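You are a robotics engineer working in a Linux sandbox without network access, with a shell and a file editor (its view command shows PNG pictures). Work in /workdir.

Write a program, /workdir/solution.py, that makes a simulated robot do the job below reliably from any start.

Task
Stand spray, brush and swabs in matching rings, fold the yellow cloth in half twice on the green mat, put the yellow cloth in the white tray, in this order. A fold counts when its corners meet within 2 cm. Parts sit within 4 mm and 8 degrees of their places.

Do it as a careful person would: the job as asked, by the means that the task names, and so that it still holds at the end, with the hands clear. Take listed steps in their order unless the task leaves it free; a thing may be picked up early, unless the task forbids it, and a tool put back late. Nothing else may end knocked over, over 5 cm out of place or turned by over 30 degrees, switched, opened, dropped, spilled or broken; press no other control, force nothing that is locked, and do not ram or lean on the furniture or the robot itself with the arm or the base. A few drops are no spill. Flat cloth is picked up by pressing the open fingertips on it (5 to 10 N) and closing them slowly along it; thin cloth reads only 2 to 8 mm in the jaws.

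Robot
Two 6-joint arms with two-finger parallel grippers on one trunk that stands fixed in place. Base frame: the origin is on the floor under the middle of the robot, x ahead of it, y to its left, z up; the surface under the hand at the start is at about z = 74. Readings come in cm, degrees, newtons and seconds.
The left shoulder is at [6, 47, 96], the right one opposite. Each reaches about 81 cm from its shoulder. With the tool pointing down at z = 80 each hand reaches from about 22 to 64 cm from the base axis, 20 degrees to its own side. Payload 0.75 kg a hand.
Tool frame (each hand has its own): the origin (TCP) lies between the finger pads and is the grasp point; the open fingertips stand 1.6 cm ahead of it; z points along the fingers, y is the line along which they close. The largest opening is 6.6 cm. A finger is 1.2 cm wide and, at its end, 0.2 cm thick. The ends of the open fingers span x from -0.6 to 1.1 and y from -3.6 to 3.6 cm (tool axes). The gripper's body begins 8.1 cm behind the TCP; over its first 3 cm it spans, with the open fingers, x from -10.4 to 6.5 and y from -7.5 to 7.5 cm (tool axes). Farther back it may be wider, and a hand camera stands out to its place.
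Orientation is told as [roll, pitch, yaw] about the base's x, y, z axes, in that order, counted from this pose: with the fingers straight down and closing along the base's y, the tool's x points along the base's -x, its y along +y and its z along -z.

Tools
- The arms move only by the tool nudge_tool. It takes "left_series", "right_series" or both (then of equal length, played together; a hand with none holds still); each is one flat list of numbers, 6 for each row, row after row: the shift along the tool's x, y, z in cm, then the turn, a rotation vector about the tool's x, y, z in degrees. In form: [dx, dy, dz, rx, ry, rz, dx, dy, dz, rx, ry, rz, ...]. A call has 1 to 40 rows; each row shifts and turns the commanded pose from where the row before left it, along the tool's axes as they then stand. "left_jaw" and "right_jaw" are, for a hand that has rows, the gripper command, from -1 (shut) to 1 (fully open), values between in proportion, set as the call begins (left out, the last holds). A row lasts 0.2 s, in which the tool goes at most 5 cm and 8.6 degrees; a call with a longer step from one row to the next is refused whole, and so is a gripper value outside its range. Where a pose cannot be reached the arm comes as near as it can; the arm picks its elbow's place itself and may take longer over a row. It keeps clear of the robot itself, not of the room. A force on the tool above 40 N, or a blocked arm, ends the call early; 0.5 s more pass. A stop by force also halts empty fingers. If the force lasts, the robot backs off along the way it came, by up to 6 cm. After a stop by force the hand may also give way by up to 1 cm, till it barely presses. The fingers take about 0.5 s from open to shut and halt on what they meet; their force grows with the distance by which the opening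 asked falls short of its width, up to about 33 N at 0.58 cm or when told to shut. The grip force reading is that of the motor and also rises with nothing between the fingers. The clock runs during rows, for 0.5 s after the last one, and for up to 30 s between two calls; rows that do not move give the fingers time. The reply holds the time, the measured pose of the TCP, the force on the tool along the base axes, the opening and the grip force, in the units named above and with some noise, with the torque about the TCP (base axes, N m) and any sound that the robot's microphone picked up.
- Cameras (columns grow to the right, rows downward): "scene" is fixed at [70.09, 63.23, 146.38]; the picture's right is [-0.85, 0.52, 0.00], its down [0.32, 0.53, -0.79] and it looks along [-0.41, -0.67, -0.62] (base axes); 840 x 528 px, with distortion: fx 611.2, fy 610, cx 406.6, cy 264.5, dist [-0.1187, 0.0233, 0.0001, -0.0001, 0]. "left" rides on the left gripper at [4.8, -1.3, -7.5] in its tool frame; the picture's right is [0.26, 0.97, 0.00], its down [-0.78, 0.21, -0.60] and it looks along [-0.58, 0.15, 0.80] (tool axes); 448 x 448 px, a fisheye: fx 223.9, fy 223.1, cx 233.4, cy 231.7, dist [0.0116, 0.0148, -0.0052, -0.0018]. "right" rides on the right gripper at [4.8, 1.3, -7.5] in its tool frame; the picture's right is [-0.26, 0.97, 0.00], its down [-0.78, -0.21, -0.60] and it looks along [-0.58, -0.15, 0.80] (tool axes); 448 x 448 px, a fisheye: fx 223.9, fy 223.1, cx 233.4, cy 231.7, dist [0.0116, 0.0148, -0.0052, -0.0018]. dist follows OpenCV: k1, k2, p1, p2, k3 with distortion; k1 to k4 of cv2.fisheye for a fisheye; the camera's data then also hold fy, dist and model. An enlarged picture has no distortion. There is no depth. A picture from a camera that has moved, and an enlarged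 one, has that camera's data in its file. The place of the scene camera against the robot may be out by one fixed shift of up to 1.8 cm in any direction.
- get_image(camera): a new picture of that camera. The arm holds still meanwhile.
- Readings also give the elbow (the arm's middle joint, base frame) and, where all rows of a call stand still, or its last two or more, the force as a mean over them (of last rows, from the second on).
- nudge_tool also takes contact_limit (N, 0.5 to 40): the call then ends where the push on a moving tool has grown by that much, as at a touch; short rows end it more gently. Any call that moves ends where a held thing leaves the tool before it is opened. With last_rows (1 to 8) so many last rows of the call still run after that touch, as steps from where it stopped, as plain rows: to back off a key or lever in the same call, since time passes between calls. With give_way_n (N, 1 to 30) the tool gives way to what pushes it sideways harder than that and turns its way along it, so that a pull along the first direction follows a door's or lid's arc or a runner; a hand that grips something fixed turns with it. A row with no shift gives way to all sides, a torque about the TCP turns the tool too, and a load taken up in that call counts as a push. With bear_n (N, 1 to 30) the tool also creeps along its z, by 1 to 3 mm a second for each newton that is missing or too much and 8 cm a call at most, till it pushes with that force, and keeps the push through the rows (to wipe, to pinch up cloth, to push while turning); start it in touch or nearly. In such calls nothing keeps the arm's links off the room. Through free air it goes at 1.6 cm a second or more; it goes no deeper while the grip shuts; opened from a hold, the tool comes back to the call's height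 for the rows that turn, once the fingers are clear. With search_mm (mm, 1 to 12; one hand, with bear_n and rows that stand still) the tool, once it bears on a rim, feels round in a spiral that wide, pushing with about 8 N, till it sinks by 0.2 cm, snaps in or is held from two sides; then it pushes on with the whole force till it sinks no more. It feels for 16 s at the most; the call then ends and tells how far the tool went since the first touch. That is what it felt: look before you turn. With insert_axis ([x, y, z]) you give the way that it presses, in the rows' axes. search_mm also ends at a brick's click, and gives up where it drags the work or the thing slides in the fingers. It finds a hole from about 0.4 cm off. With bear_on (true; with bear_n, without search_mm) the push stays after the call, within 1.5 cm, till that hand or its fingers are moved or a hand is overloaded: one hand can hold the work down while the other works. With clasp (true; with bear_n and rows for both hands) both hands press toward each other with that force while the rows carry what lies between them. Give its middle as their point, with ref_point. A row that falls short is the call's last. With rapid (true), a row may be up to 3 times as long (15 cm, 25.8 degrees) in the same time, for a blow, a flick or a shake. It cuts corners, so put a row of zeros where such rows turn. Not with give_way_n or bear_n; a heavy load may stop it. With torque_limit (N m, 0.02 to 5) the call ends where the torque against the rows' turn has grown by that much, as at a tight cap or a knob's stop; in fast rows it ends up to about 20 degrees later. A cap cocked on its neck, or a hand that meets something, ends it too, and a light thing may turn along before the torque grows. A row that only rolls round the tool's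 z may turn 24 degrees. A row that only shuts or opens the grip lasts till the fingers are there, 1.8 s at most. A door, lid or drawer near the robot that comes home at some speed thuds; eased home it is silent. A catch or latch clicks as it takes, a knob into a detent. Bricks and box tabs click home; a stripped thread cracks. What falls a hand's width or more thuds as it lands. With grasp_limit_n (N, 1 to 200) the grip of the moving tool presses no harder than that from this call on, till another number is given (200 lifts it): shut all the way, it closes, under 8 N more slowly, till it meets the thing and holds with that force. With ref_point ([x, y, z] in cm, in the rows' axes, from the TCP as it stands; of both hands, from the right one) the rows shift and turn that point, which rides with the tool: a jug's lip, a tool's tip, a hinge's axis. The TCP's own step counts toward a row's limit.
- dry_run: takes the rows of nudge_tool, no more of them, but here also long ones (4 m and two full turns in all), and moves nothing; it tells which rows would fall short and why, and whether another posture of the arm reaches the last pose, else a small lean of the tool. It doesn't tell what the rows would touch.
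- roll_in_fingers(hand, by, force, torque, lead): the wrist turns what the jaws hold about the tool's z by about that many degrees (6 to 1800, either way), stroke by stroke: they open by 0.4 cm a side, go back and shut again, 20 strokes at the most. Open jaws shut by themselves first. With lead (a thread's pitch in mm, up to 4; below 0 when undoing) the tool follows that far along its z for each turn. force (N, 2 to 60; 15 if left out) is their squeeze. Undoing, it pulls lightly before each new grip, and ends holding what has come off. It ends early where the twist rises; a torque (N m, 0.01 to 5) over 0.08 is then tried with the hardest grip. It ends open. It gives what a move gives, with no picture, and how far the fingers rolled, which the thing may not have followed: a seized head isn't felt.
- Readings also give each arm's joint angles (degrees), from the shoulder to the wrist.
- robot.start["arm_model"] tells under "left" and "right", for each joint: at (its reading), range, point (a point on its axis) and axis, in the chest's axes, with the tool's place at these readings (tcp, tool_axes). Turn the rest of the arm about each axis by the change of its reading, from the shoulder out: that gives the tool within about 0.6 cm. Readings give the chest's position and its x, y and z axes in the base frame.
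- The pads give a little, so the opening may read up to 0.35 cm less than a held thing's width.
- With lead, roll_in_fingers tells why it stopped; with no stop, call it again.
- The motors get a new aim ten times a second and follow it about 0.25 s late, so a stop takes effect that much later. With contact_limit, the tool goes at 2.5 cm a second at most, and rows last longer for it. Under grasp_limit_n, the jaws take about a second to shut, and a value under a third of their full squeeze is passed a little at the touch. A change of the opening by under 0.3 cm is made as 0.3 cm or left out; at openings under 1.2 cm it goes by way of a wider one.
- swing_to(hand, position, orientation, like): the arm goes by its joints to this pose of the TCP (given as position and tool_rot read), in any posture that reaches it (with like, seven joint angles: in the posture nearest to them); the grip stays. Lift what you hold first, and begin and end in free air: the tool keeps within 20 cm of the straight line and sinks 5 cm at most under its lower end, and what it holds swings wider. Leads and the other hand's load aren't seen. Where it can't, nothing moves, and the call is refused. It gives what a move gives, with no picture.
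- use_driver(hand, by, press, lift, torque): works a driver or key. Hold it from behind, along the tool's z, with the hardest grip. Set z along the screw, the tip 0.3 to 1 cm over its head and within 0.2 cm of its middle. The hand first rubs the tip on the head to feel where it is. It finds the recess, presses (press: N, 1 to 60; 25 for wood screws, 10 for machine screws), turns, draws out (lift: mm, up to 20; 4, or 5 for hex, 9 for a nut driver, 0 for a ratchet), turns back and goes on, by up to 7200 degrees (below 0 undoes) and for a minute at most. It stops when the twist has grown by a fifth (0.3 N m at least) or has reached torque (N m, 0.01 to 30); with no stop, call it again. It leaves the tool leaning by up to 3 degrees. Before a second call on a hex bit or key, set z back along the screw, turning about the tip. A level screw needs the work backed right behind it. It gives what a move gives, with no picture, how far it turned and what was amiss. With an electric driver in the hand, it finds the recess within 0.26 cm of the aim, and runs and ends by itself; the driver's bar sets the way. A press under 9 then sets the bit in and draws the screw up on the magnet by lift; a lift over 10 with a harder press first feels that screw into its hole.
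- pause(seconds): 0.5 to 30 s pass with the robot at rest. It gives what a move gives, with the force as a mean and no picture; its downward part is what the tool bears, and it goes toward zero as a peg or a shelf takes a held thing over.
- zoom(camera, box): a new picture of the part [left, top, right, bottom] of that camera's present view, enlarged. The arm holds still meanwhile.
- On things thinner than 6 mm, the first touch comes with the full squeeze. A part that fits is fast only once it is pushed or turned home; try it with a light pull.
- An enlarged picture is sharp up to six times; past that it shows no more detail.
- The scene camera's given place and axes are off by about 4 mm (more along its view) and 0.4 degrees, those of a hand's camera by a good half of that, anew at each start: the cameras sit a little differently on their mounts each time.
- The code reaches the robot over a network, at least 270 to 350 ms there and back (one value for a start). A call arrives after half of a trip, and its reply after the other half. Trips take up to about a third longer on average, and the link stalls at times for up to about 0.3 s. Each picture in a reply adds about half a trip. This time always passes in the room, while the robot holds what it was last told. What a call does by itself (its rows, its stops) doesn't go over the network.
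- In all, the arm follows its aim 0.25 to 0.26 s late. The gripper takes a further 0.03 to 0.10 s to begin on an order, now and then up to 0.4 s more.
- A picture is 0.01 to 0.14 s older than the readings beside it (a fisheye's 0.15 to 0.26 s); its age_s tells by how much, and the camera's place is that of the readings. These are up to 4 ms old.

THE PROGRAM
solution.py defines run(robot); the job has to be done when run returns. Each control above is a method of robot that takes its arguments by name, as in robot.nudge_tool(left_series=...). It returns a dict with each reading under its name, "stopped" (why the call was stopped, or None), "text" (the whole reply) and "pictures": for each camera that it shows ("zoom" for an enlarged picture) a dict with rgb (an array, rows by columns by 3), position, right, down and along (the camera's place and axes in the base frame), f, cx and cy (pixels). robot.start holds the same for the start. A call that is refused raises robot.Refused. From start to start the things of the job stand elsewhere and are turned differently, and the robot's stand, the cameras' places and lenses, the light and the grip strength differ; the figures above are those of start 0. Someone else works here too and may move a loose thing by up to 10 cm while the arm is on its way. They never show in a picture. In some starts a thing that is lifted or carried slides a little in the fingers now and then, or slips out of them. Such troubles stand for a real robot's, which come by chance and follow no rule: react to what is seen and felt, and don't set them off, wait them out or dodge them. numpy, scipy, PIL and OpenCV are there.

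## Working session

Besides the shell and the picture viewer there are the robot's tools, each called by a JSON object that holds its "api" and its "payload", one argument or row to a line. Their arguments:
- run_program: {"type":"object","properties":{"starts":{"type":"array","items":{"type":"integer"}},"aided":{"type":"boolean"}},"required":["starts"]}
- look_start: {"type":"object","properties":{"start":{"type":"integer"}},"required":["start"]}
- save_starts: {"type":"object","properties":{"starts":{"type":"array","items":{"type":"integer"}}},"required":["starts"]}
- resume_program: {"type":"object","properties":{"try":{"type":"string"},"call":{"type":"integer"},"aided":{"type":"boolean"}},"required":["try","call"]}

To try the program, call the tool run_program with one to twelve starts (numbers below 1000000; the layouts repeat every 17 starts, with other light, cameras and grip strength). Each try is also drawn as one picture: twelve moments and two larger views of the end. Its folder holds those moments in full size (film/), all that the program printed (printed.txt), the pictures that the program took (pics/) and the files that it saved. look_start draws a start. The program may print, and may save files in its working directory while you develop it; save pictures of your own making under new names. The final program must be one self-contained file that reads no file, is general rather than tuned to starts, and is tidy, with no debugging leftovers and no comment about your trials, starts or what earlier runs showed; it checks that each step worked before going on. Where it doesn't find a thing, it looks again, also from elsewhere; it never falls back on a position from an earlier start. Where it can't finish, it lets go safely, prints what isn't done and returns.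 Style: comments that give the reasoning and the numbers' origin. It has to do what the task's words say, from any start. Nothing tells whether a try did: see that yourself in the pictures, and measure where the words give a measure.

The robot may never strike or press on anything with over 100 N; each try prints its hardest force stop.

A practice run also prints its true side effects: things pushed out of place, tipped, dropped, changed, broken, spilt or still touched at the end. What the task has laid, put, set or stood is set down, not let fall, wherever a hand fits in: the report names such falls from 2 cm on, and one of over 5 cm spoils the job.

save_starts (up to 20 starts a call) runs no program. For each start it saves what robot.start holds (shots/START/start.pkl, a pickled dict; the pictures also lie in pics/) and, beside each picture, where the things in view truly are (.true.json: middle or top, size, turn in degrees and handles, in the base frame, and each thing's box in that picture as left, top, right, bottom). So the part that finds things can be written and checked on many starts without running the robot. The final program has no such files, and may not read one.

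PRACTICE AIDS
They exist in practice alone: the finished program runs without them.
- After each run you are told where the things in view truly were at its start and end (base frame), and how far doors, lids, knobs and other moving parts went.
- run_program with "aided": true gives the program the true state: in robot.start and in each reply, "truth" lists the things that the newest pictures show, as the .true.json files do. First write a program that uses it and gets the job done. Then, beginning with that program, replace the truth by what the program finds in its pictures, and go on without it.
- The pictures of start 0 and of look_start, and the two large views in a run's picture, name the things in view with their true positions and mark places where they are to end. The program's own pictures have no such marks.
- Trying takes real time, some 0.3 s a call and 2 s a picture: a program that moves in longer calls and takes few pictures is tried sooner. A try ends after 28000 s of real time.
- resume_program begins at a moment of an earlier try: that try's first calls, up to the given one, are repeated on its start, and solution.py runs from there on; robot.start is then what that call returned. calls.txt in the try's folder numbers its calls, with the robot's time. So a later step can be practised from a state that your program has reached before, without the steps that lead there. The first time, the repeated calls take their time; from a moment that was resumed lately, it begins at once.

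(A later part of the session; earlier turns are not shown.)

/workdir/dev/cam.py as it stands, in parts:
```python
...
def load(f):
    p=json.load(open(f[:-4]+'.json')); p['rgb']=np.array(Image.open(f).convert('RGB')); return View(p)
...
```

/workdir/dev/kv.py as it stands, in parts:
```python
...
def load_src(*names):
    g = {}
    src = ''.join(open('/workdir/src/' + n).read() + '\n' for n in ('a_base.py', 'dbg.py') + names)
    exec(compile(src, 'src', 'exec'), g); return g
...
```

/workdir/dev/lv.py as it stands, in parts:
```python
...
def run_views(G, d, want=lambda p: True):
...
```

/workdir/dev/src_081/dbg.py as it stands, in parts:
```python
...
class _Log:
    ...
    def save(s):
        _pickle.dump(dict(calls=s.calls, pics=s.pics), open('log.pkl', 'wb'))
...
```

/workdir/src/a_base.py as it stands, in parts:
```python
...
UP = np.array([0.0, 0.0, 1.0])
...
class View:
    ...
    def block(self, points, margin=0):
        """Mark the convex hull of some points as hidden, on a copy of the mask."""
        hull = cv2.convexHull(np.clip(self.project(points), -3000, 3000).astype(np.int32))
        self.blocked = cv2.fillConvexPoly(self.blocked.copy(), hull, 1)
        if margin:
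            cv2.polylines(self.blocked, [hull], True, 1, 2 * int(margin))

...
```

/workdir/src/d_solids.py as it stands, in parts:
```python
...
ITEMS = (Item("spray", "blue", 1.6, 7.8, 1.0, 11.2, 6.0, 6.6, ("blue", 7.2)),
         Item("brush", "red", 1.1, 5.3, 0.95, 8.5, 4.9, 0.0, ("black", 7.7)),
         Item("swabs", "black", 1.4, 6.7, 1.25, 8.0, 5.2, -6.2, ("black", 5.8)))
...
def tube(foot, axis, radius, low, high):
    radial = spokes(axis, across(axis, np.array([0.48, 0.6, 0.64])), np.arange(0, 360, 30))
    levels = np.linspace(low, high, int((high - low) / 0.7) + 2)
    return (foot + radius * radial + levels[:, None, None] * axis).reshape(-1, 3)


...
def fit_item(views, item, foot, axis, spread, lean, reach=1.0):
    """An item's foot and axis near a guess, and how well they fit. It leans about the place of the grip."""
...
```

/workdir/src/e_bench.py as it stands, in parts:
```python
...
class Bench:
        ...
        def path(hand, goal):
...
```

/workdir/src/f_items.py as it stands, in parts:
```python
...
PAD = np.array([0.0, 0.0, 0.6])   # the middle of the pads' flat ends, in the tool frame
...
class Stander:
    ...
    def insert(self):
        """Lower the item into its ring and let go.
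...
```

```bash
cd /workdir; cat src/h_fold.py
```

```text
def CORNERS(rig, look=True):  # dbg
    if look and LOG.truth: rig.look()  # dbg
    return np.array(TRUE('yellow cloth')) if LOG.truth else np.zeros((4, 3))  # dbg
def STACK(rig, tag, a, look=True):  # dbg
    k = CORNERS(rig, look)[[0, 3, 2, 1]]; d = (k - k[0]) @ np.array([a, np.cross(a, UP), UP]).T  # dbg
    P(tag, 'a', d[1:, 0].round(1), 'b', d[1:, 1].round(1), 'z', d[2:, 2].round(1), 'max %.1f' % max(length(p - q) for p in k for q in k), 'c0', k[0]); return d  # dbg
# ---------------------------------------------------------------- folding the cloth and putting it away

HALF_CLOTH = 16.15   # the cloth is 32.3 cm square
MEET, UNSURE = 2.0, 0.2   # the task's measure for the corners of a fold, and how well the pictures tell it
# The first nip is made this far beyond the middle line. The top layer then ends short, where its corners
# show against the bottom layer and it can be drawn exactly to its place; a long one would hide it.
OFF_MIDDLE = 1.8
NIP = 4.4            # from 3.8 cm apart the fingers may raise no ridge, from 5 cm one beside their middle
# The first fold's top layer is aimed LEAD to the left, and SLACK short at its right end. Drawn any farther, it
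# would turn the spine up there, and the pinch for the second fold could miss the inner layer.
LEAD, SLACK = 0.35, 0.4
INNER = 1.0    # the inner layer takes the shorter way round the second crease, and ends so far beyond the outer one
DRIFT = 0.45   # the half that is swung round draws the corner under it toward the robot by this much (measured)
SWING_END = MAT_TOP + 3.3   # the tips' height at the end of the second fold: over the ridge that the first nip left


class Folder(Fingers):
    def see(self, layers):
        """The cloth's outline, from both hands' cameras and the scene camera, nearer or higher if need be."""
        bench, rig = self.bench, self.rig
        for ahead, height in ((-5 if layers > 1 else -11, 20), (-14, 28), (2, 24)):
            bench.travel({hand: hand.within_reach((bench.mat.middle + [ahead, 15 * hand.side, height], tool_axes(0)))
                          for hand in rig.hands}, jaws={hand: 0 for hand in rig.hands}, step=4.0)
            views = [bench.locate(hand) for hand in rig.hands] + [rig.look()]
            outline = cloth_outline(views, bench.mat, MAT_TOP + layers * LAYER)
            if outline is not None:
                LOG.keep('see', *views); P('SEE', layers, Sheet(outline).size, Sheet(outline).middle[:2], round(bearing(Sheet(outline).away), 1))  # dbg
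                return Sheet(outline), views
        raise Trouble("the yellow cloth was not found")

    def watch(self, hand, corner, side):
        """Post a hand's camera over a far corner and a little outside it, from where the layers' edges show."""
        self.bench.travel({hand: hand.within_reach((corner + [5, 6 * side, 16], tool_axes(0)))},
                          jaws={hand: 0}, step=4.0)
        return self.bench.locate(hand)

    # ---- The first fold. The far corners lie at the end of the arms' reach, so the cloth is taken by its
    # middle line instead: it hangs in two halves, and is laid down toward the robot.

    def nip_stance(self, hand, corners, rim):
        """The stance across the middle of a side edge, as near to that edge as the things in the tray allow."""
        along = unit(corners[1] - corners[0])
        out, middle = np.cross(UP, along) * hand.side, corners.mean(0)
        # The ridge rises in the right place from 0.35 cm on the near side to 0.7 cm on the far side (measured).
        middle = middle + along * (OFF_MIDDLE + 0.15)
        middle = middle + along * V['bias'][int(hand.side < 0)]  # dbg
        for inset in np.arange(1.3, 5, 0.3):
            spot = middle + out * ((rim - middle) @ out - inset) - along * NIP / 2
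            t = Touch(hand, at_height(spot, MAT_TOP + LAYER), along, -90 * hand.side, 8)   # the task's 5 to 10 N
            room = clearance(t.pose(t.middle(NIP), t.axes), NIP, self.bench.obstacles())
            if room > 1.3:
                break
        P('  stance', hand.name, round(inset, 1), round(room, 1), t.lean)  # dbg
        return t

    def nip(self, sheet, hands):
        """Nip the cloth at the side edges of some hands. Returns the touches that hold it."""
        sides = [[0, 3] if hand.side > 0 else [1, 2] for hand in hands]
        rims = [sheet.rim(sheet.corners[side].mean(0), sheet.left * hand.side) for hand, side in zip(hands, sides)]
        views = self.hover(list(map(self.nip_stance, hands, sheet.corners[sides, :], rims)), NIP, 7.0, shut=True)
        touches = []
        for hand, side, rim, view in zip(hands, sides, rims, views):
            corners = [outermost(view, sheet.corners[k], sum(sheet.normals[k]), 2.0) for k in side]
            LOG.keep('hover1_' + hand.name, view)  # dbg
            rim = rim_in(view, rim, sheet.left * hand.side, 1.5)
            if rim is None or corners[0] is None or corners[1] is None:   # the cloth isn't where it was seen
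                P('UNSEEN', hand.name, rim, corners)  # dbg
                return []
            touches.append(self.nip_stance(hand, np.array(corners) - tips_error(view, hand.pose), rim))
        self.press(touches, NIP)
        self.gather(touches)
        self.lift(touches, 1.5)
        for t in touches: P('NIP', t.hand.name, NIP, round(V['bias'][int(t.hand.side < 0)] + t.miss, 2), t.hand.opening)  # dbg
        return [t for t in touches if t.holds]

    def take_by_the_middle(self):
        """The touches of the left and the right hand. One that has caught the cloth waits while the other tries again."""
        held = []
        for _ in range(6):
            if not held:
                sheet, _ = self.see(1)
            held += self.nip(sheet, [hand for hand in self.rig.hands if hand not in hands_of(held)])
            V['bias'] = V['bias'] * 0  # dbg
            if len(held) == 2:
                return sorted(held, key=lambda t: -t.hand.side)
        raise Trouble("the cloth could not be picked up by its middle")

    def first_fold(self):
        mat = self.bench.mat
        touches = self.take_by_the_middle()
        away, left = heading(mat.yaw), heading(mat.yaw + 90)
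        start = {t: t.point for t in touches}
        middle, span = sum(start.values()) / 2, level(start[touches[0]] - start[touches[1]])
        yaw = wrap(bearing(left) - bearing(span))
        # The tips come down 1.5 cm within the mat's near edge, where a finger still clears the tray's corner,
        # and as far to the right as the mat allows: there the right hand can follow all of the second fold.
        laid = mat.middle - away * 19.3 - left * np.clip(mat.middle[1] - 1, 0, 2.3) + UP * 0.6
        # The longer half hangs 15.5 cm below the tips. Setting out 5 cm beyond that draws both halves out straight.
        hung = laid + away * (15.5 + 5.0) + UP * (15.5 + 2)

        def lifted(t, share):
            return at_height(start[t], start[t][2] + share * (hung - start[t])[2]), t.axes

        def carried(t, share):
            rotation = turn(UP * yaw * share)
            point = middle + (hung - middle) * share + rotation @ span * t.hand.side / 2
            return at_height(point, hung[2]), rotation @ t.axes

        def lowered(t, share):
            point = hung + level(laid - hung) * share + UP * (laid - hung)[2] * share ** 1.4
            return point + left * length(span) / 2 * t.hand.side, turn(UP * yaw) @ t.axes

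        self.follow(touches, lifted, np.linspace(0.2, 1, 5))
        self.follow(touches, carried, np.linspace(0.2, 1, 5), 1.5)
        self.follow(touches, lowered, np.linspace(0, 1, 13)[1:])
        P('LAID', [t.hand.opening for t in touches])  # dbg
        self.let_go(touches)

    def lips(self, sheet, hand, wide, mind_spine):
        """The top corner at a hand's end of the first fold, and the spine there. None if the corner doesn't show.

        Also returns how far that corner lies within the outline's side, and how far beyond the bottom layer.
        """
        out, away, corner = sheet.left * hand.side, sheet.away, sheet.corners[3 if hand.side > 0 else 2]
        close = self.rig.enlarge(hand, self.watch(hand, corner, hand.side), [corner - out - away * 2.5], 7)
        top = top_corner(close, corner - away * 1.5, out, away)
        LOG.image(close.rgb, 'lip'); LOG.keep('lip_' + hand.name, close, corner=corner, out=out, away=away)  # dbg
        if top is None:
            P('  lips', hand.name, None)  # dbg
            return None

        def rim(view, point, way):
            seen = rim_in(view, sheet.rim(point, way), way, 1.5)
            return sheet.rim(point, way) if seen is None else seen

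        within, short = ((rim(close, top - other * 2, way) - top) @ way for way, other in ((out, away), (away, out)))
        # A top layer that is too long hides the bottom one, but it makes the fold wider by half of its excess.
        # The nip's ridge takes up some 1.3 cm of that excess, and a width within 0.5 cm of right tells nothing.
        lip, spine = (rim(wide, corner - out * 3.5 - away * 8, way) for way in (away, -away))
        excess = 2 * ((lip - spine) @ away - HALF_CLOTH - 0.1)   # the crease bulges by 0.1 cm
        c = CORNERS(self.rig); k = 3 if hand.side > 0 else 2; P('  lips', hand.name, (np.array([sheet.left, sheet.away]) @ (c[k] - c[3 - k])).round(1), np.round([within, short, excess, 2 * ((top - spine) @ away - HALF_CLOTH)], 1))  # dbg
        if mind_spine and hand.side < 0 and short < 1.0 and excess < -1.2:   # turned up, it makes the fold look narrow
            P('STANDS')  # dbg
            return top, spine, within, 0.1
        return top, spine, within, SLACK * (hand.side < 0) - short if short > 0.45 else (excess + 1.3) * (excess > 1.0)

    def square_up(self):
        """Check the first fold, and slide its top layer to rights. Returns the cloth as it then lies."""
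        for rounds_left in range(7, -1, -1):
            sheet, views = self.see(2)
            # A spine that two strokes haven't laid flat stays as it is: the corners matter more.
            ends = [self.lips(sheet, hand, view, rounds_left > 4) for hand, view in zip(self.rig.hands, views)]
            if None in ends:
                continue
            tops, spines, within, beyond = zip(*ends)
            # The cloth is no true square: folded straight, its top layer lies about 0.75 cm to the right.
            miss = LEAD - (within[1] - within[0])
            good = -0.7 < min(beyond) and max(beyond) <= 0 and abs(miss) < 0.65
            if good or (rounds_left < 3 and max(np.hypot(beyond, miss)) < 1.5):
                return sheet
            # The cloth buckles ahead of a finger, so it is always drawn from the side that it is to go to.
            if max(beyond) > 0:
                # Too far back does no harm: a layer that falls short can be drawn exactly to its place.
                strokes = {hand: (spine + sheet.away * (excess + 2.5), -sheet.away * (excess + 1))
                           for hand, spine, excess in zip(self.rig.hands, spines, beyond) if excess > 0}
            else:
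                # Drawn sideways, the layer also turns, so that its leading corner loses a third of the way.
                turned = miss - 0.5 * (beyond[0] - beyond[1])
                strokes = {hand: (top - (sheet.left * hand.side + sheet.away) * 3,
                                  sheet.left * miss + sheet.away * (max(turned * hand.side, 0) / 3 - excess))
                           for hand, top, excess in zip(self.rig.hands, tops, beyond)}
            P('DRAG1', *[h.name[0] + str((np.array([sheet.left, sheet.away]) @ s[1]).round(1)) for h, s in strokes.items()])  # dbg
            self.drag(strokes, MAT_TOP + 2 * LAYER)
        raise Trouble("the corners of the first fold don't meet")

    # ---- The second fold. The right hand takes the right end of the spine, where it gets both layers. It
    # turns that corner over along a diagonal, and then swings it round to the left end of the spine, so that
    # the crease rolls on to the middle line and the free corners follow, drawn out flat.

    def pinch(self, hand, find_rim, rim, out, layers, depth, roll, force):
        """Pinch all layers at a folded edge: one fingertip pins them, the other sweeps in over the mat.

        Returns the touch; None if the edge isn't where it was seen, or wasn't caught.
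        """
        z = MAT_TOP + layers * LAYER * 0.8
        opening = (depth + 1.2) / np.cos(np.radians(roll))   # the outer tip lands 1.2 cm beside the cloth
        t = Touch(hand, at_height(rim - out * depth, z), out, 0, force, roll)
        view, = self.hover([t], opening)
        seen = find_rim(view)
        LOG.keep('hover_' + hand.name, view); P('  rim', None if seen is None else (seen - rim)[:2])  # dbg
        if seen is None:
            return None
        t.spot = at_height(seen - out * depth, z)
        self.press([t], opening)
        self.sweep([t], opening)
        self.lift([t], 1.0)
        P('PINCHED', t.lean, hand.opening, 'd %.1f' % ((seen - t.spot) @ out))  # dbg
        return t if t.holds else None

    def second_fold(self):
        rig = self.rig
        for _ in range(4):
            sheet = self.square_up()
            a, b = sheet.left, sheet.away
            spine = sheet.rim(sheet.middle, -b)
            left_end, right_end = (spine + a * ((sheet.rim(spine + b * 4, way) - spine) @ a) for way in (a, -a))
            out = -unit(a + b)

            def corner(view):
                """Where the two edges cross, less the 0.5 cm by which the cloth is rounded off there."""
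                side, near = rim_in(view, right_end + b * 3.5, -a, 2.5), rim_in(view, right_end + a * 3.5, -b, 2.5)
                return None if side is None or near is None else side + b * ((near - side) @ b) - out * 0.5

            whole = self.watch(rig.left, sheet.corners[3], 1)
            bottom = outermost(rig.enlarge(rig.left, whole, [sheet.corners[3]], 6), sheet.corners[3], a + b, 2.0)
            c0 = CORNERS(rig)  # dbg
            # A steep roll gets the outer finger under the corner, so that it doesn't draw the bottom layer in.
            t = bottom is not None and self.pinch(rig.right, corner, right_end - out * 0.5, out, 2, 1.8, 32, 4)
            c = CORNERS(rig) - c0; P('SHEAR', (1.8, 2, 32, 4), (np.array([a, b]) @ c[1]).round(1), (np.array([a, b]) @ c[2]).round(1), (np.array([a, b]) @ (c0[2] - c0[1])).round(1))  # dbg
            if t:
                break
        else:
            raise Trouble("the cloth could not be gripped for the second fold")

        self.steer(t, self.swing(t, level(left_end + right_end) / 2, a, b), whole, bottom, a, b)
        if not t.holds:
            raise Trouble("the cloth slipped out of the fingers in the second fold")
        self.shift([t], UP * (MAT_TOP + 1.8 - t.point[2]), 0.5)
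        self.let_go([t])
        self.bench.park(rig.right)
        self.even_up(bottom, a, b)

    def swing(self, t, hinge, a, b):
        """Turn the gripped corner over and swing it round the middle of the spine. Returns the hand's last axes."""
        grip, low, high = level(t.spot), t.point[2], MAT_TOP + 2.3   # the tips keep the pinched corner over the cloth

        def image(angle):
            """The grip mirrored in a crease at an angle to the middle line, with slack at first and a pull at last."""
            normal = turn(-UP * angle) @ a
            return grip + normal * (2 * (hinge - grip) @ normal + np.interp(angle, [0, 45], [0.8, -1.0]))

        def over(t, x):
            share = (1 - np.cos(np.pi * x)) / 2
            height = low + (high - low) * share + 6 * np.sin(np.pi * x)
            return grip + (image(45) - grip) * share + UP * height, t.rolled(t.roll * (1 - share), share)

        def swung(t, angle):
            height = high + (SWING_END - high) * smooth_step((20 - angle) / 14)
            # The lean that reach asks for would hold the free corner up in the air; this tilt lets it down.
            tilt = turn(a * 18 * smooth_step((40 - angle) / 25))
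            return image(angle) + UP * height, tilt @ turn(UP * (90 - 2 * angle)) @ t.rolled(0, 1)

        # The top half lands up to 4 degrees ahead of the hand, and can be drawn on but not pushed back.
        self.follow([t], over, np.linspace(0.05, 1, 20))
        self.follow([t], swung, np.linspace(43, 5.5, 20))
        return swung(t, 5.5)[1]

    def steer(self, t, axes, whole, bottom, a, b):
        """Draw the held half on till its corners lie on the bottom one, as the left hand's camera shows them."""
        skew = 0
        for _ in range(8):
            corners = self.stack_corners(self.rig.left, whole, bottom - a, a, b)
            if corners is None:
                break
            top, leftmost, farthest = (corner - bottom for corner in corners)
            # A pinch that took more of the outer layer lets the inner one peep out at the far side. That one
            # can't be moved afterwards but the top one can, so then it is the inner corner that is placed.
            if farthest @ b > 0.25:
                skew = (farthest - top) @ b
            further = max(skew - 0.5, 0)
            # The two upper corners are to lie on either side of the two lower ones, of which one has drifted.
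            inner = leftmost @ a if leftmost @ a > 0.35 else top @ a + max(INNER - further, 0)
            short, beyond = -(top @ a + inner) / 2, top @ b + further + DRIFT
            P('  top', np.round([top @ a, top @ b, leftmost @ a, skew], 1))  # dbg
            if short < 0.5 and abs(beyond) < 0.5:
                break
            # The corner goes up to 1.6 times as far as the hand. The top half pivots at the crease's far
            # end: what the corner lies too far away, a turn takes back.
            short, beyond = np.clip(short, 0, 3), np.clip(beyond, -2, 2)
            axes = turn(-UP * np.degrees(0.6 * beyond / HALF_CLOTH)) @ axes
            goal = at_height(t.point + 0.6 * (a * short - (a + b) * beyond), SWING_END)
            self.rig.move({t.hand: [t.within_reach(goal, axes)]}, step=0.5, hold=1)

    def stack_corners(self, hand, whole, guess, a, b):
        """Of the twice folded cloth's corners, the top one and those farthest out along a and b; or None."""
        for guess in (guess, guess - a * 4 + b * 2):   # the second is where a top half ends that lags
            close = self.rig.enlarge(hand, whole, [guess], 6.5)
            top = top_corner(close, guess, a, b)
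            LOG.keep('top', close, bottom=guess + a); LOG.image(close.rgb, 'top'); STACK(self.rig, 'TOP', a)  # dbg
            if top is not None:
                outer = [outermost(close, top + way * 2.5, way + (a + b), 5.0) for way in (a, b)]
                if outer[0] is not None and outer[1] is not None:
                    return top, *outer
        return None

    def gape(self, hand, corner, a, b):
        """The top one of the four corners, the direction to the one farthest out, and how far apart they lie."""
        for aside in (0, 0.5, 1.0, 1.5):
            corners = self.stack_corners(hand, self.watch(hand, corner + (a + b) * aside, 1), corner - a, a, b)
            if corners is not None:
                top, *outer = corners
                way = max((other - top for other in outer), key=length)
                P('EVEN', np.round([way @ a, way @ b, max(length(way) - 0.15, length(outer[0] - outer[1]))], 1))  # dbg
                # An edge's shadow begins 0.15 cm within it.
                return top, unit(way), max(length(way) - 0.15, length(outer[0] - outer[1]))
        raise Trouble("the four corners of the cloth were not seen")

    def even_up(self, bottom, a, b):
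        """Check that the four corners meet, and draw the top one out if it falls short of the bottom one."""
        for rounds_left in range(3, -1, -1):
            top, way, apart = self.gape(self.rig.left, bottom, a, b)
            # A stroke takes the inner layer along by half of its length, so it does no good beyond that corner.
            short = (bottom - top) @ way
            if apart < MEET - 0.5 or short < 0.6 or not rounds_left:   # the way to the tray may add 0.5 cm
                break
            self.drag({self.rig.left: (top - (a + b) * 2.7, way * short)}, bottom[2] + 2 * LAYER)
        if apart > MEET + UNSURE:
            raise Trouble("the corners of the second fold don't meet")

    # ---- Into the tray. A folded cloth that hangs falls open, so it is drawn by its last fold, which holds
    # all four layers: along the mat, over the tray's wall and down into the well.

    def put_in_tray(self):
        bench, rig, hand = self.bench, self.rig, self.rig.right
        # A steep roll gets the outer finger under the stack, so that no layer is drawn in more than the others.
        # If that catches nothing, the grip goes deeper and flatter.
        for depth, roll, force in ((1.3, 40, 4), (1.6, 30, 5), (2.0, 20, 6), (2.4, 12, 7), (2.9, 10, 7)):
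            sheet, _ = self.see(4)
            if np.abs(sheet.size - HALF_CLOTH).max() > 4:   # the corners' 2 cm, and the creases' bulges
                raise Trouble("the cloth doesn't lie folded into a quarter")
            bench.park(rig.left)
            bench.find_tray()
            out, extent = -sheet.left, (sheet.outline - sheet.middle) @ sheet.away
            rim = sheet.rim(sheet.middle + sheet.away * (extent.max() + extent.min()) / 2, out)
            t = self.pinch(hand, lambda view: rim_in(view, rim, out, 2.0), rim, out, 4, depth, roll, force)
            if t is None:
                continue
            STACK(rig, 'GRIPPED', -out)  # dbg
            self.draw_in(t)
            self.let_go([t])
            a, b = heading(bench.tray.yaw + 90), heading(bench.tray.yaw)
            STACK(rig, 'TRAY', a)  # dbg
            if LOG.truth: P('well', (np.array(LOG.truth['yellow cloth']['centre']) - bench.tray.well)[:2], 'top', LOG.truth['yellow cloth']['top_z'], 'tray moved', (np.array(TRUE('white tray')[0]) - bench.tray.middle)[:2])  # dbg
            if self.lies_in_well():
                corner = at_height(bench.tray.well + (a + b) * HALF_CLOTH / 2, TRAY_FLOOR + 2 * LAYER)
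                if self.gape(hand, corner, a, b)[2] > MEET + UNSURE:
                    raise Trouble("the corners of the cloth have come apart on the way to the tray")
                return
        raise Trouble("the folded cloth could not be laid in the tray")

    def draw_in(self, t):
        tray = self.bench.tray
        onward = heading(tray.yaw - 90)
        end = at_height(tray.well + onward * 6.4, TRAY_FLOOR + 1.0)   # half the folded cloth, less what is gripped
        # The cloth trails its grip like a cart whose axle lies 11 cm behind. That point is led along a smooth
        # curve; the hand keeps ahead of it along the tangent. The last 16 cm, over the well, are straight.
        trail, straight, landing = 11, 16, 5
        first, last = level(t.spot - t.out * trail), level(end - onward * (trail + straight))
        third = length(last - first) / 3
        knots = np.array([first, first + t.out * third, last - onward * third, last])

        def axes(way, share):
            """The roll goes over to -12 degrees, which keeps the outer finger off the tray's far wall."""
            return turn(UP * wrap(bearing(way) - bearing(t.out))) @ t.rolled(t.roll * (1 - share) - 12 * share, share)

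        def drawn(t, x):
            weights = np.array([(1 - x) ** 2, 2 * x * (1 - x), x * x])
            way = unit(weights @ np.diff(knots, axis=0))
            point = weights @ (knots[:3] + x * np.diff(knots, axis=0))
            return at_height(point + way * trail, MAT_TOP + 3 + 4 * smooth_step(x / 0.9)), axes(way, x)

        def landed(t, rest):
            share = max(1 - rest / landing, 0)
            return end - onward * rest + UP * (MAT_TOP + 7 - end[2]) * (1 - share ** 1.4), axes(onward, 1)

        self.follow([t], drawn, np.linspace(0, 1, 17), 1.0)
        self.follow([t], landed, np.arange(straight)[::-1], 1.2)

    def lies_in_well(self):
        """Whether the middle of the well is covered, and no cloth hangs out over its walls."""
        bench, hand, tray = self.bench, self.rig.right, self.bench.tray
        bench.travel({hand: (at_height(tray.well, TABLE + 20), tool_axes(0))}, jaws={hand: 0})
        views = [bench.locate(hand), self.rig.look()]
        grid = table_grid(tray.well, WELL_SIZE / 2 + 3, 0.5)
        off_middle = np.abs((grid - tray.well) @ turn(UP * tray.yaw))[:, :2].max(1)
        shares = []
        for points in (grid[off_middle < 6] + UP, grid[off_middle > WELL_SIZE / 2 + 1.5] + UP * 2):
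            shown = np.array([view.shows(points) for view in views])
            yellow = np.array([is_yellow(view.colours(points)) for view in views])
            shares.append((yellow & shown).any(0).mean())
        P('IN WELL', np.round(shares, 2)); LOG.keep('well', *views, well=tray.well, yaw=tray.yaw)  # dbg
        return shares[0] > 0.8 and shares[1] < 0.03
```

```bash
cd /workdir; python3 - <<'E'
import pickle,numpy as np
L=pickle.load(open('runs/082_start1517/log.pkl','rb'))
for c in L['calls'][:26]:
    r=c['right']; print(c['n'], round(c['clock']), np.round(r['read'][0],1), r['gap'], c['stopped'] and c['stopped'][:30])
E
ls runs/082_start1517/pics | sed -n 1,30p; ls runs/082_start1517 | head -60
```

```text
2 3 [37.4 -9.2 91.8] 6.6 None
5 6 [37.5 -9.2 91.8] 6.6 None
7 10 [ 50.8 -32.7  92.7] 6.6 None
10 16 [ 60.3 -40.4  88.3] 5.41 None
12 19 [ 62.7 -40.   82.8] 5.41 None
14 21 [ 63.8 -39.8  80. ] 5.41 None
16 23 [ 63.9 -39.7  80. ] 3.07 None
17 28 [ 51.7 -23.3  89.4] 1.87 None
19 30 [ 51.8 -23.1  92.1] 1.87 None
24 37 [ 52.7 -23.   85.1] 1.85 None
27 43 [ 53.2 -22.6  84.2] 1.87 stopped in row 19 (right hand)
28 45 [ 53.2 -22.6  84.2] 1.87 None
29 46 [ 52.5 -23.   84.2] 1.87 None
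31 49 [ 52.2 -23.3  89.6] 1.87 None
36 54 [ 52.9 -22.8  84.3] 1.85 None
39 60 [ 53.5 -22.6  83. ] 1.38 None
40 63 [ 52.8 -22.9  83. ] 1.35 None
42 65 [ 52.  -23.6  86.4] 1.3 None
46 69 [ 52.1 -23.6  89.3] 1.3 None
50 77 [ 51.3 -23.7  90.2] 1.3 None
53 83 [ 50.7 -23.2  90.7] 1.3 None
58 89 [ 51.  -21.9  85.5] 1.22 None
61 93 [ 51.1 -21.7  85.4] 1.17 stopped in row 9 (right hand):
62 94 [ 51.1 -21.7  85.4] 1.17 None
63 97 [ 50.7 -22.1  85.3] 1.17 None
65 99 [ 50.  -23.3  85.6] 1.2 None
000_left.json
000_left.png
000_right.json
000_right.png
000_scene.json
000_scene.png
001_scene.json
001_scene.png
003_left.json
003_left.png
004_right.json
004_right.png
007_scene.json
007_scene.png
009_right.json
009_right.png
010_scene.json
010_scene.png
013_right.json
013_right.png
015_right.json
015_right.png
017_right.json
017_right.png
021_right.json
021_right.png
024_right.json
024_right.png
025_zoom.json
025_zoom.png
calls.txt
film
film.png
keep_108_home.pkl
keep_110_home.pkl
keep_112_far.pkl
keep_112_home.pkl
keep_115_fallen.pkl
keep_123_home.pkl
keep_125_home.pkl
keep_127_far.pkl
keep_127_home.pkl
keep_130_fallen.pkl
keep_138_home.pkl
keep_140_far.pkl
keep_140_home.pkl
keep_143_fallen.pkl
keep_145_pick.pkl
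keep_152_home.pkl
keep_154_home.pkl
keep_156_far.pkl
keep_156_home.pkl
keep_159_fallen.pkl
keep_162_far.pkl
keep_165_fallen.pkl
keep_167_pick.pkl
keep_174_home.pkl
keep_176_home.pkl
keep_178_far.pkl
keep_178_home.pkl
keep_181_fallen.pkl
keep_183_pick.pkl
keep_190_home.pkl
keep_192_far.pkl
keep_192_home.pkl
keep_195_fallen.pkl
keep_197_pick.pkl
keep_204_home.pkl
keep_206_home.pkl
keep_208_far.pkl
keep_208_home.pkl
keep_211_fallen.pkl
keep_213_pick.pkl
keep_220_home.pkl
keep_222_far.pkl
keep_222_home.pkl
keep_225_fallen.pkl
keep_227_pick.pkl
keep_234_home.pkl
keep_236_home.pkl
keep_238_far.pkl
keep_238_home.pkl
keep_241_fallen.pkl
keep_244_far.pkl
keep_247_fallen.pkl
keep_249_pick.pkl
keep_256_home.pkl
keep_258_far.pkl
keep_258_home.pkl
keep_261_fallen.pkl
```

```bash
cd /workdir; python3 - <<'E'
from PIL import Image
ims=[Image.open(f'runs/082_start1517/pics/{n}.png').convert('RGB').resize((448,448)) for n in ('021_right','024_right','025_zoom')]
m=Image.new('RGB',(448*3,448))
for k,i in enumerate(ims): m.paste(i,(448*k,0))
m.save('/tmp/m.png')
E
grep -l "RAISED" runs/0[5-8]*/out.txt | wc -l; for f in runs/0[3-8]*/out.txt; do awk -v f=$f '/held /{ if (match($0,/change \[[^]]*\]/)) { s=substr($0,RSTART+8,RLENGTH-9); n=split(s,a," "); d=sqrt(a[1]^2+a[2]^2+a[3]^2); if (d>1.0) print f, $1,$4,$5, s } }' $f; done | grep -v 082_ | head -40
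```

```text
22
runs/043_start376/out.txt #120 swabs 16  1.12 -0.07  1.89
runs/043_start502/out.txt #80 swabs 16 1.05 0.07 1.51
runs/044_start541/out.txt #71 swabs 20 0.94 0.12 1.67
runs/048_start100005/out.txt #100 swabs 21 1.18 0.05 1.77
runs/064_start100021/out.txt #21 spray 0.84  1.6  -0.22  2.09
runs/070_start100033/out.txt #21 spray 0.8 2.08 0.05 2.94
runs/075_start100055/out.txt #21 spray 0.28 1.96 0.29 2.38
runs/075_start100055/out.txt #32 spray 0.46 1.29 0.45 3.47
runs/075_start100055/out.txt #43 spray 0.52 1.87 0.29 2.62
runs/075_start100055/out.txt #54 spray 0.84  3.6   0.8  -0.34
runs/076_start100055/out.txt #21 spray 0.94  2.45 -0.05  2.98
runs/080_start100063/out.txt #269 swabs 0.06 1.7  0.63 2.7 
```

View /tmp/m.png

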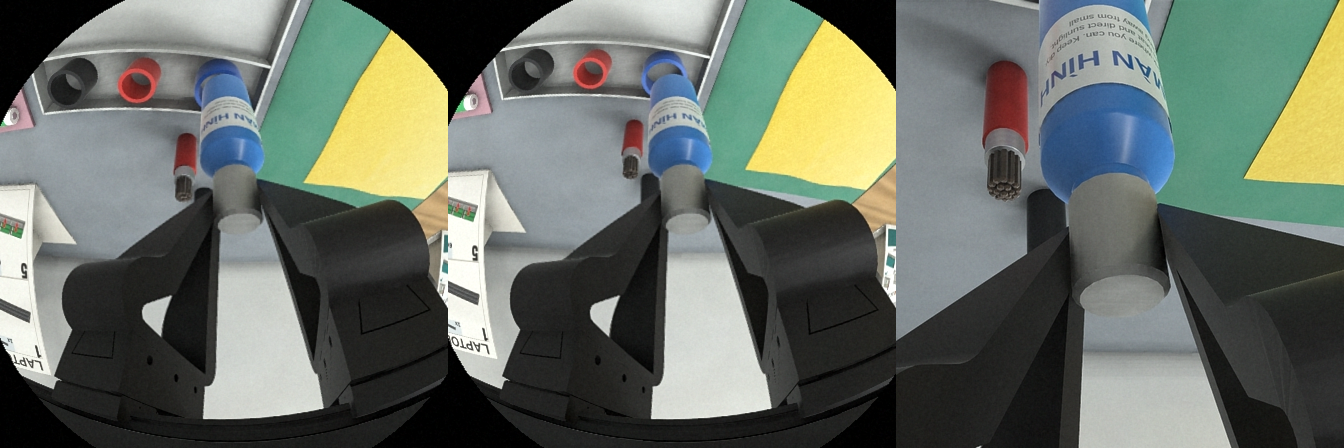

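```bash
cd /workdir; ls dev/*.py | tr '\n' ' '; grep -l "pics/" dev/*.py; sed -n 1,40p dev/t_held.py 2>/dev/null; cat runs/082_start1517/pics/024_right.json | head -c 600
```

```text
dev/cam.py dev/cast.py dev/dr.py dev/e1.py dev/e2.py dev/e3.py dev/e4.py dev/e5.py dev/e6.py dev/e7.py dev/ed.py dev/fit.py dev/h_fold_058.py dev/hv.py dev/j1.py dev/j2.py dev/j3.py dev/kv.py dev/lean2.py dev/lean3.py dev/lean4.py dev/lib0.py dev/lib1.py dev/lv.py dev/mont.py dev/nipres.py dev/ortho.py dev/rs.py dev/s10.py dev/s11.py dev/s12.py dev/s2.py dev/s3.py dev/s4.py dev/s5.py dev/s6.py dev/s7.py dev/s8.py dev/s9.py dev/sh.py dev/sol_048.py dev/sum.py dev/t1.py dev/t10.py dev/t11.py dev/t12.py dev/t13.py dev/t14.py dev/t2.py dev/t3.py dev/t4.py dev/t5.py dev/t6.py dev/t7.py dev/t8.py dev/t9.py dev/t_fall.py dev/t_fall2.py dev/t_off.py dev/t_up.py dev/tip.py dev/u1.py dev/u2.py dev/u3.py dev/u4.py dev/w1.py dev/w2.py dev/w3.py dev/cast.py
dev/lv.py
dev/ortho.py
dev/t11.py
dev/t8.py
dev/t9.py
{"position": [44.62, -25.43, 97.04], "right": [-0.2825, 0.9587, 0.0342], "down": [0.4858, 0.1123, 0.8668], "along": [0.8272, 0.2615, -0.4975], "f": 223.9, "cx": 233.4, "cy": 231.7, "fy": 223.1, "dist": [0.0116, 0.0148, -0.0052, -0.0018], "model": "fisheye", "age_s": 0.208}
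```

```bash
cd /workdir; cat dev/lv.py; cat dev/t_fall2.py; cat dev/kv.py
```

```text
# views of a run, in their true places as the program had them
import json, re, glob, pickle, numpy as np
from PIL import Image
def run_views(G, d, want=lambda p: True):
    L = pickle.load(open(d + '/log.pkl', 'rb'))['pics']
    files = [f for f in sorted(glob.glob(d + '/pics/*.png')) if '/000_' not in f]
    assert len(files) == len(L), (len(files), len(L))
    for f, p in zip(files, L):
        p = dict(p, file=f, zoom='zoom' in f)
        if not want(p): continue
        j = json.load(open(f[:-4] + '.json')); j['rgb'] = np.array(Image.open(f).convert('RGB'))
        v = G['View'](j)
        if p['cam'] == 'scene': v = v.moved(*p['off'], v.eye)
        else:
            v = v.moved(*p['off']); point, axes = p['pose']
            for side in (1, -1):
                c = G['finger_corners'](p['gap'], side)
                ch = (c[:, None, None] + np.linspace(0, 1, 5)[:, None] * (c - c[:, None])[:, :, None]).reshape(-1, 3)
                v.block(point + ch[ch[:, 2] > -6] @ axes.T, margin=0.02 * v.f[0])
            if v.fisheye:
                rays = v.rays(np.dstack(np.meshgrid(*map(np.arange, v.size))))
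                v.blocked |= (rays @ v.axes[:, 2] < np.cos(np.radians(61))) | (rays @ axes[:, 2] < 0.1)
        yield v, p
def lines(d): return [(int(l.split()[0][1:]), l.split(None, 2)[2].strip()) for l in open(d + '/out.txt') if l.startswith('#')]
def vec(s): return np.array([float(x) for x in re.search(r'\[([^\]]*)\]', s).group(1).replace(',', ' ').split()])
import sys,time; sys.path.insert(0,'dev')
from kv import *
G=load_src('b_rig.py','c_mat.py','d_solids.py'); globals().update({k:v for k,v in G.items() if not k.startswith('__')})
G['P']=lambda *a:None
ims=[]
for f in sys.argv[1:]:
    r,s,n=f.split('_'); g=glob.glob(f'runs/{r}_start{s}/keep_{int(n):03d}_f*.pkl')[0]
    vs,d=views_of(G,g); v=vs[0]; z=300/448; m=cv2.resize(v.rgb,None,fx=z,fy=z,interpolation=cv2.INTER_AREA); item=[i for i in ITEMS if i.name==d['item']][0]
    if 'middle' in d: foot,axis,fit=fit_fallen(v,item,d['middle'])
    else:
        gs=find_fallen(v,item,table_grid(np.array([50,-28,0]),30,0.4)); fit,foot,axis=gs[0] if gs else (0,None,None)
    if foot is not None:
        u=(v.project(np.array([foot,foot+axis*item.height]))*z).astype(int); cv2.arrowedLine(m,tuple(u[0].tolist()),tuple(u[1].tolist()),(255,255,0),1)
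    cv2.circle(m,tuple((v.project(np.array(d['thing']['centre']))*z).astype(int).tolist()),3,(0,255,0),-1)
    cv2.putText(m,f'{s} {n} {fit:.2f}',(2,295),0,.5,(255,255,0)); ims.append(m)
sheet(ims,6)
import sys, pickle, glob, os, re
import numpy as np, cv2
def load_src(*names):
    g = {}
    src = ''.join(open('/workdir/src/' + n).read() + '\n' for n in ('a_base.py', 'dbg.py') + names)
    exec(compile(src, 'src', 'exec'), g); return g
def views_of(G, f):
    d = pickle.load(open(f, 'rb')); vs = []
    for w in d['views']:
        v = G['View'].__new__(G['View']); v.__dict__.update(w); v.smooth = cv2.GaussianBlur(v.rgb.astype(np.float32), (0, 0), 0.7); vs.append(v)
    return vs, d
def ortho(v, c, half, n, z):
    s = np.linspace(half, -half, n); X, Y = np.meshgrid(s, s, indexing='ij')
    P = np.dstack([c[0] + X, c[1] + Y, np.full_like(X, z)])
    return v.sample(v.rgb, v.project(P)).clip(0, 255).astype(np.uint8)
def mark(m, c, half, p, col):
    n = m.shape[0]; cv2.circle(m, (int((half - (p[1] - c[1])) / 2 / half * n), int((half - (p[0] - c[0])) / 2 / half * n)), 2, col, -1)
def sheet(ims, cols, f='/tmp/m.png'):
    from PIL import Image
    h = max(m.shape[0] for m in ims); w = max(m.shape[1] for m in ims)
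    out = np.zeros((h * ((len(ims) - 1) // cols + 1), w * cols, 3), np.uint8)
    for k, m in enumerate(ims): out[k // cols * h:k // cols * h + m.shape[0], k % cols * w:k % cols * w + m.shape[1]] = m
    Image.fromarray(out).save(f)
def runs(r): return sorted(glob.glob(f'/workdir/runs/{r}_start*'), key=lambda d: int(d.split('start')[-1]))
```

```bash
cd /workdir; cat > dev/t_held.py <<'E'
import sys,time; sys.path.insert(0,'dev')
from kv import *; from lv import *
G=load_src('b_rig.py','c_mat.py','d_solids.py'); globals().update({k:v for k,v in G.items() if not k.startswith('__')})
G['P']=lambda *a:None
d='runs/082_start1517'; item=ITEMS[0]; PAD=np.array([0,0,.6])
for v,p in run_views(G,d,lambda p:p['n'] in (18,20)):
    point,axes=p['pose']; foot=point+axes@PAD-UP*6.0; axis=UP
    if p['n']==20: v.block(tube(np.array([52.18,-23.37,74.4]),UP,item.rim+.4,0,3))
    for slid in (0,1,-1,2,3,4,5,6):
        o=[]
        for aside in (.3,-.3):
            f,a,fit=fit_item([v],item,foot-axis*slid+axes[:,1]*aside,axis,[.4]*3,.3,.8)
            o+= [round(fit,2), round((point+axes@PAD-f)@a,1)]
        print(p['n'],slid,*o)
E
python3 dev/t_held.py
```

```text
18 0 0.6 5.4 0.5 5.9
18 1 0.4 6.9 0.51 6.4
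18 -1 0.73 4.2 0.32 4.4
18 2 0.34 7.9 0.4 8.0
18 3 0.32 9.2 0.3 9.2
18 4 0.48 10.2 0.32 10.3
18 5 0.68 10.7 0.22 11.1
18 6 0.48 11.9 0.36 12.1
20 0 0.71 5.5 0.44 5.7
20 1 0.54 7.3 0.48 6.6
20 -1 0.83 4.3 0.45 4.8
20 2 0.54 7.9 0.46 8.1
20 3 0.45 9.0 0.33 8.9
20 4 0.68 10.1 0.31 10.0
20 5 0.65 11.1 0.38 11.0
20 6 0.76 12.0 0.37 12.0
```

```bash
cd /workdir; for k in spray brush swabs; do echo $k; cat runs/0{76,77,78,79,80,81}_*/out.txt | grep "RESULT $k" | awk '{print $5}' | sort -n | head -14 | tr '\n' ' '; cat runs/0{76,77,78,79,80,81}_*/out.txt | grep -c "RESULT $k"; done; echo found; cat runs/0[5-7]*/out.txt runs/08[01]*/out.txt | grep " found " | sed 's/.*\] [12] //' | awk '{print $1}' | sort -n | awk '{a[NR]=$1} END{print NR, a[1],a[5],a[10],a[20],a[40],a[80],a[int(NR/2)]}'; grep -h RESULT runs/082_*/out.txt | cut -c1-110 | awk '{print $4,$5,$6,$7,$8,$9}' | sort -k2 -n | tail -75 | column -c 200
```

```text
spray
0.0 0.0 0.27 0.33 0.47 0.53 0.6 0.6 0.6 0.6 0.67 0.67 0.67 0.67 54
brush
0.4 0.4 0.4 0.47 0.47 0.47 0.6 0.6 0.6 0.6 0.6 0.6 0.6 0.6 52
swabs
0.2 0.2 0.6 0.6 0.8 0.8 0.8 0.8 0.8 0.93 1.0 1.0 1.0 1.0 54
found
493 #145 0.0 0.36 0.46 0.74 0.9 1.0bash: column: command not found
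```

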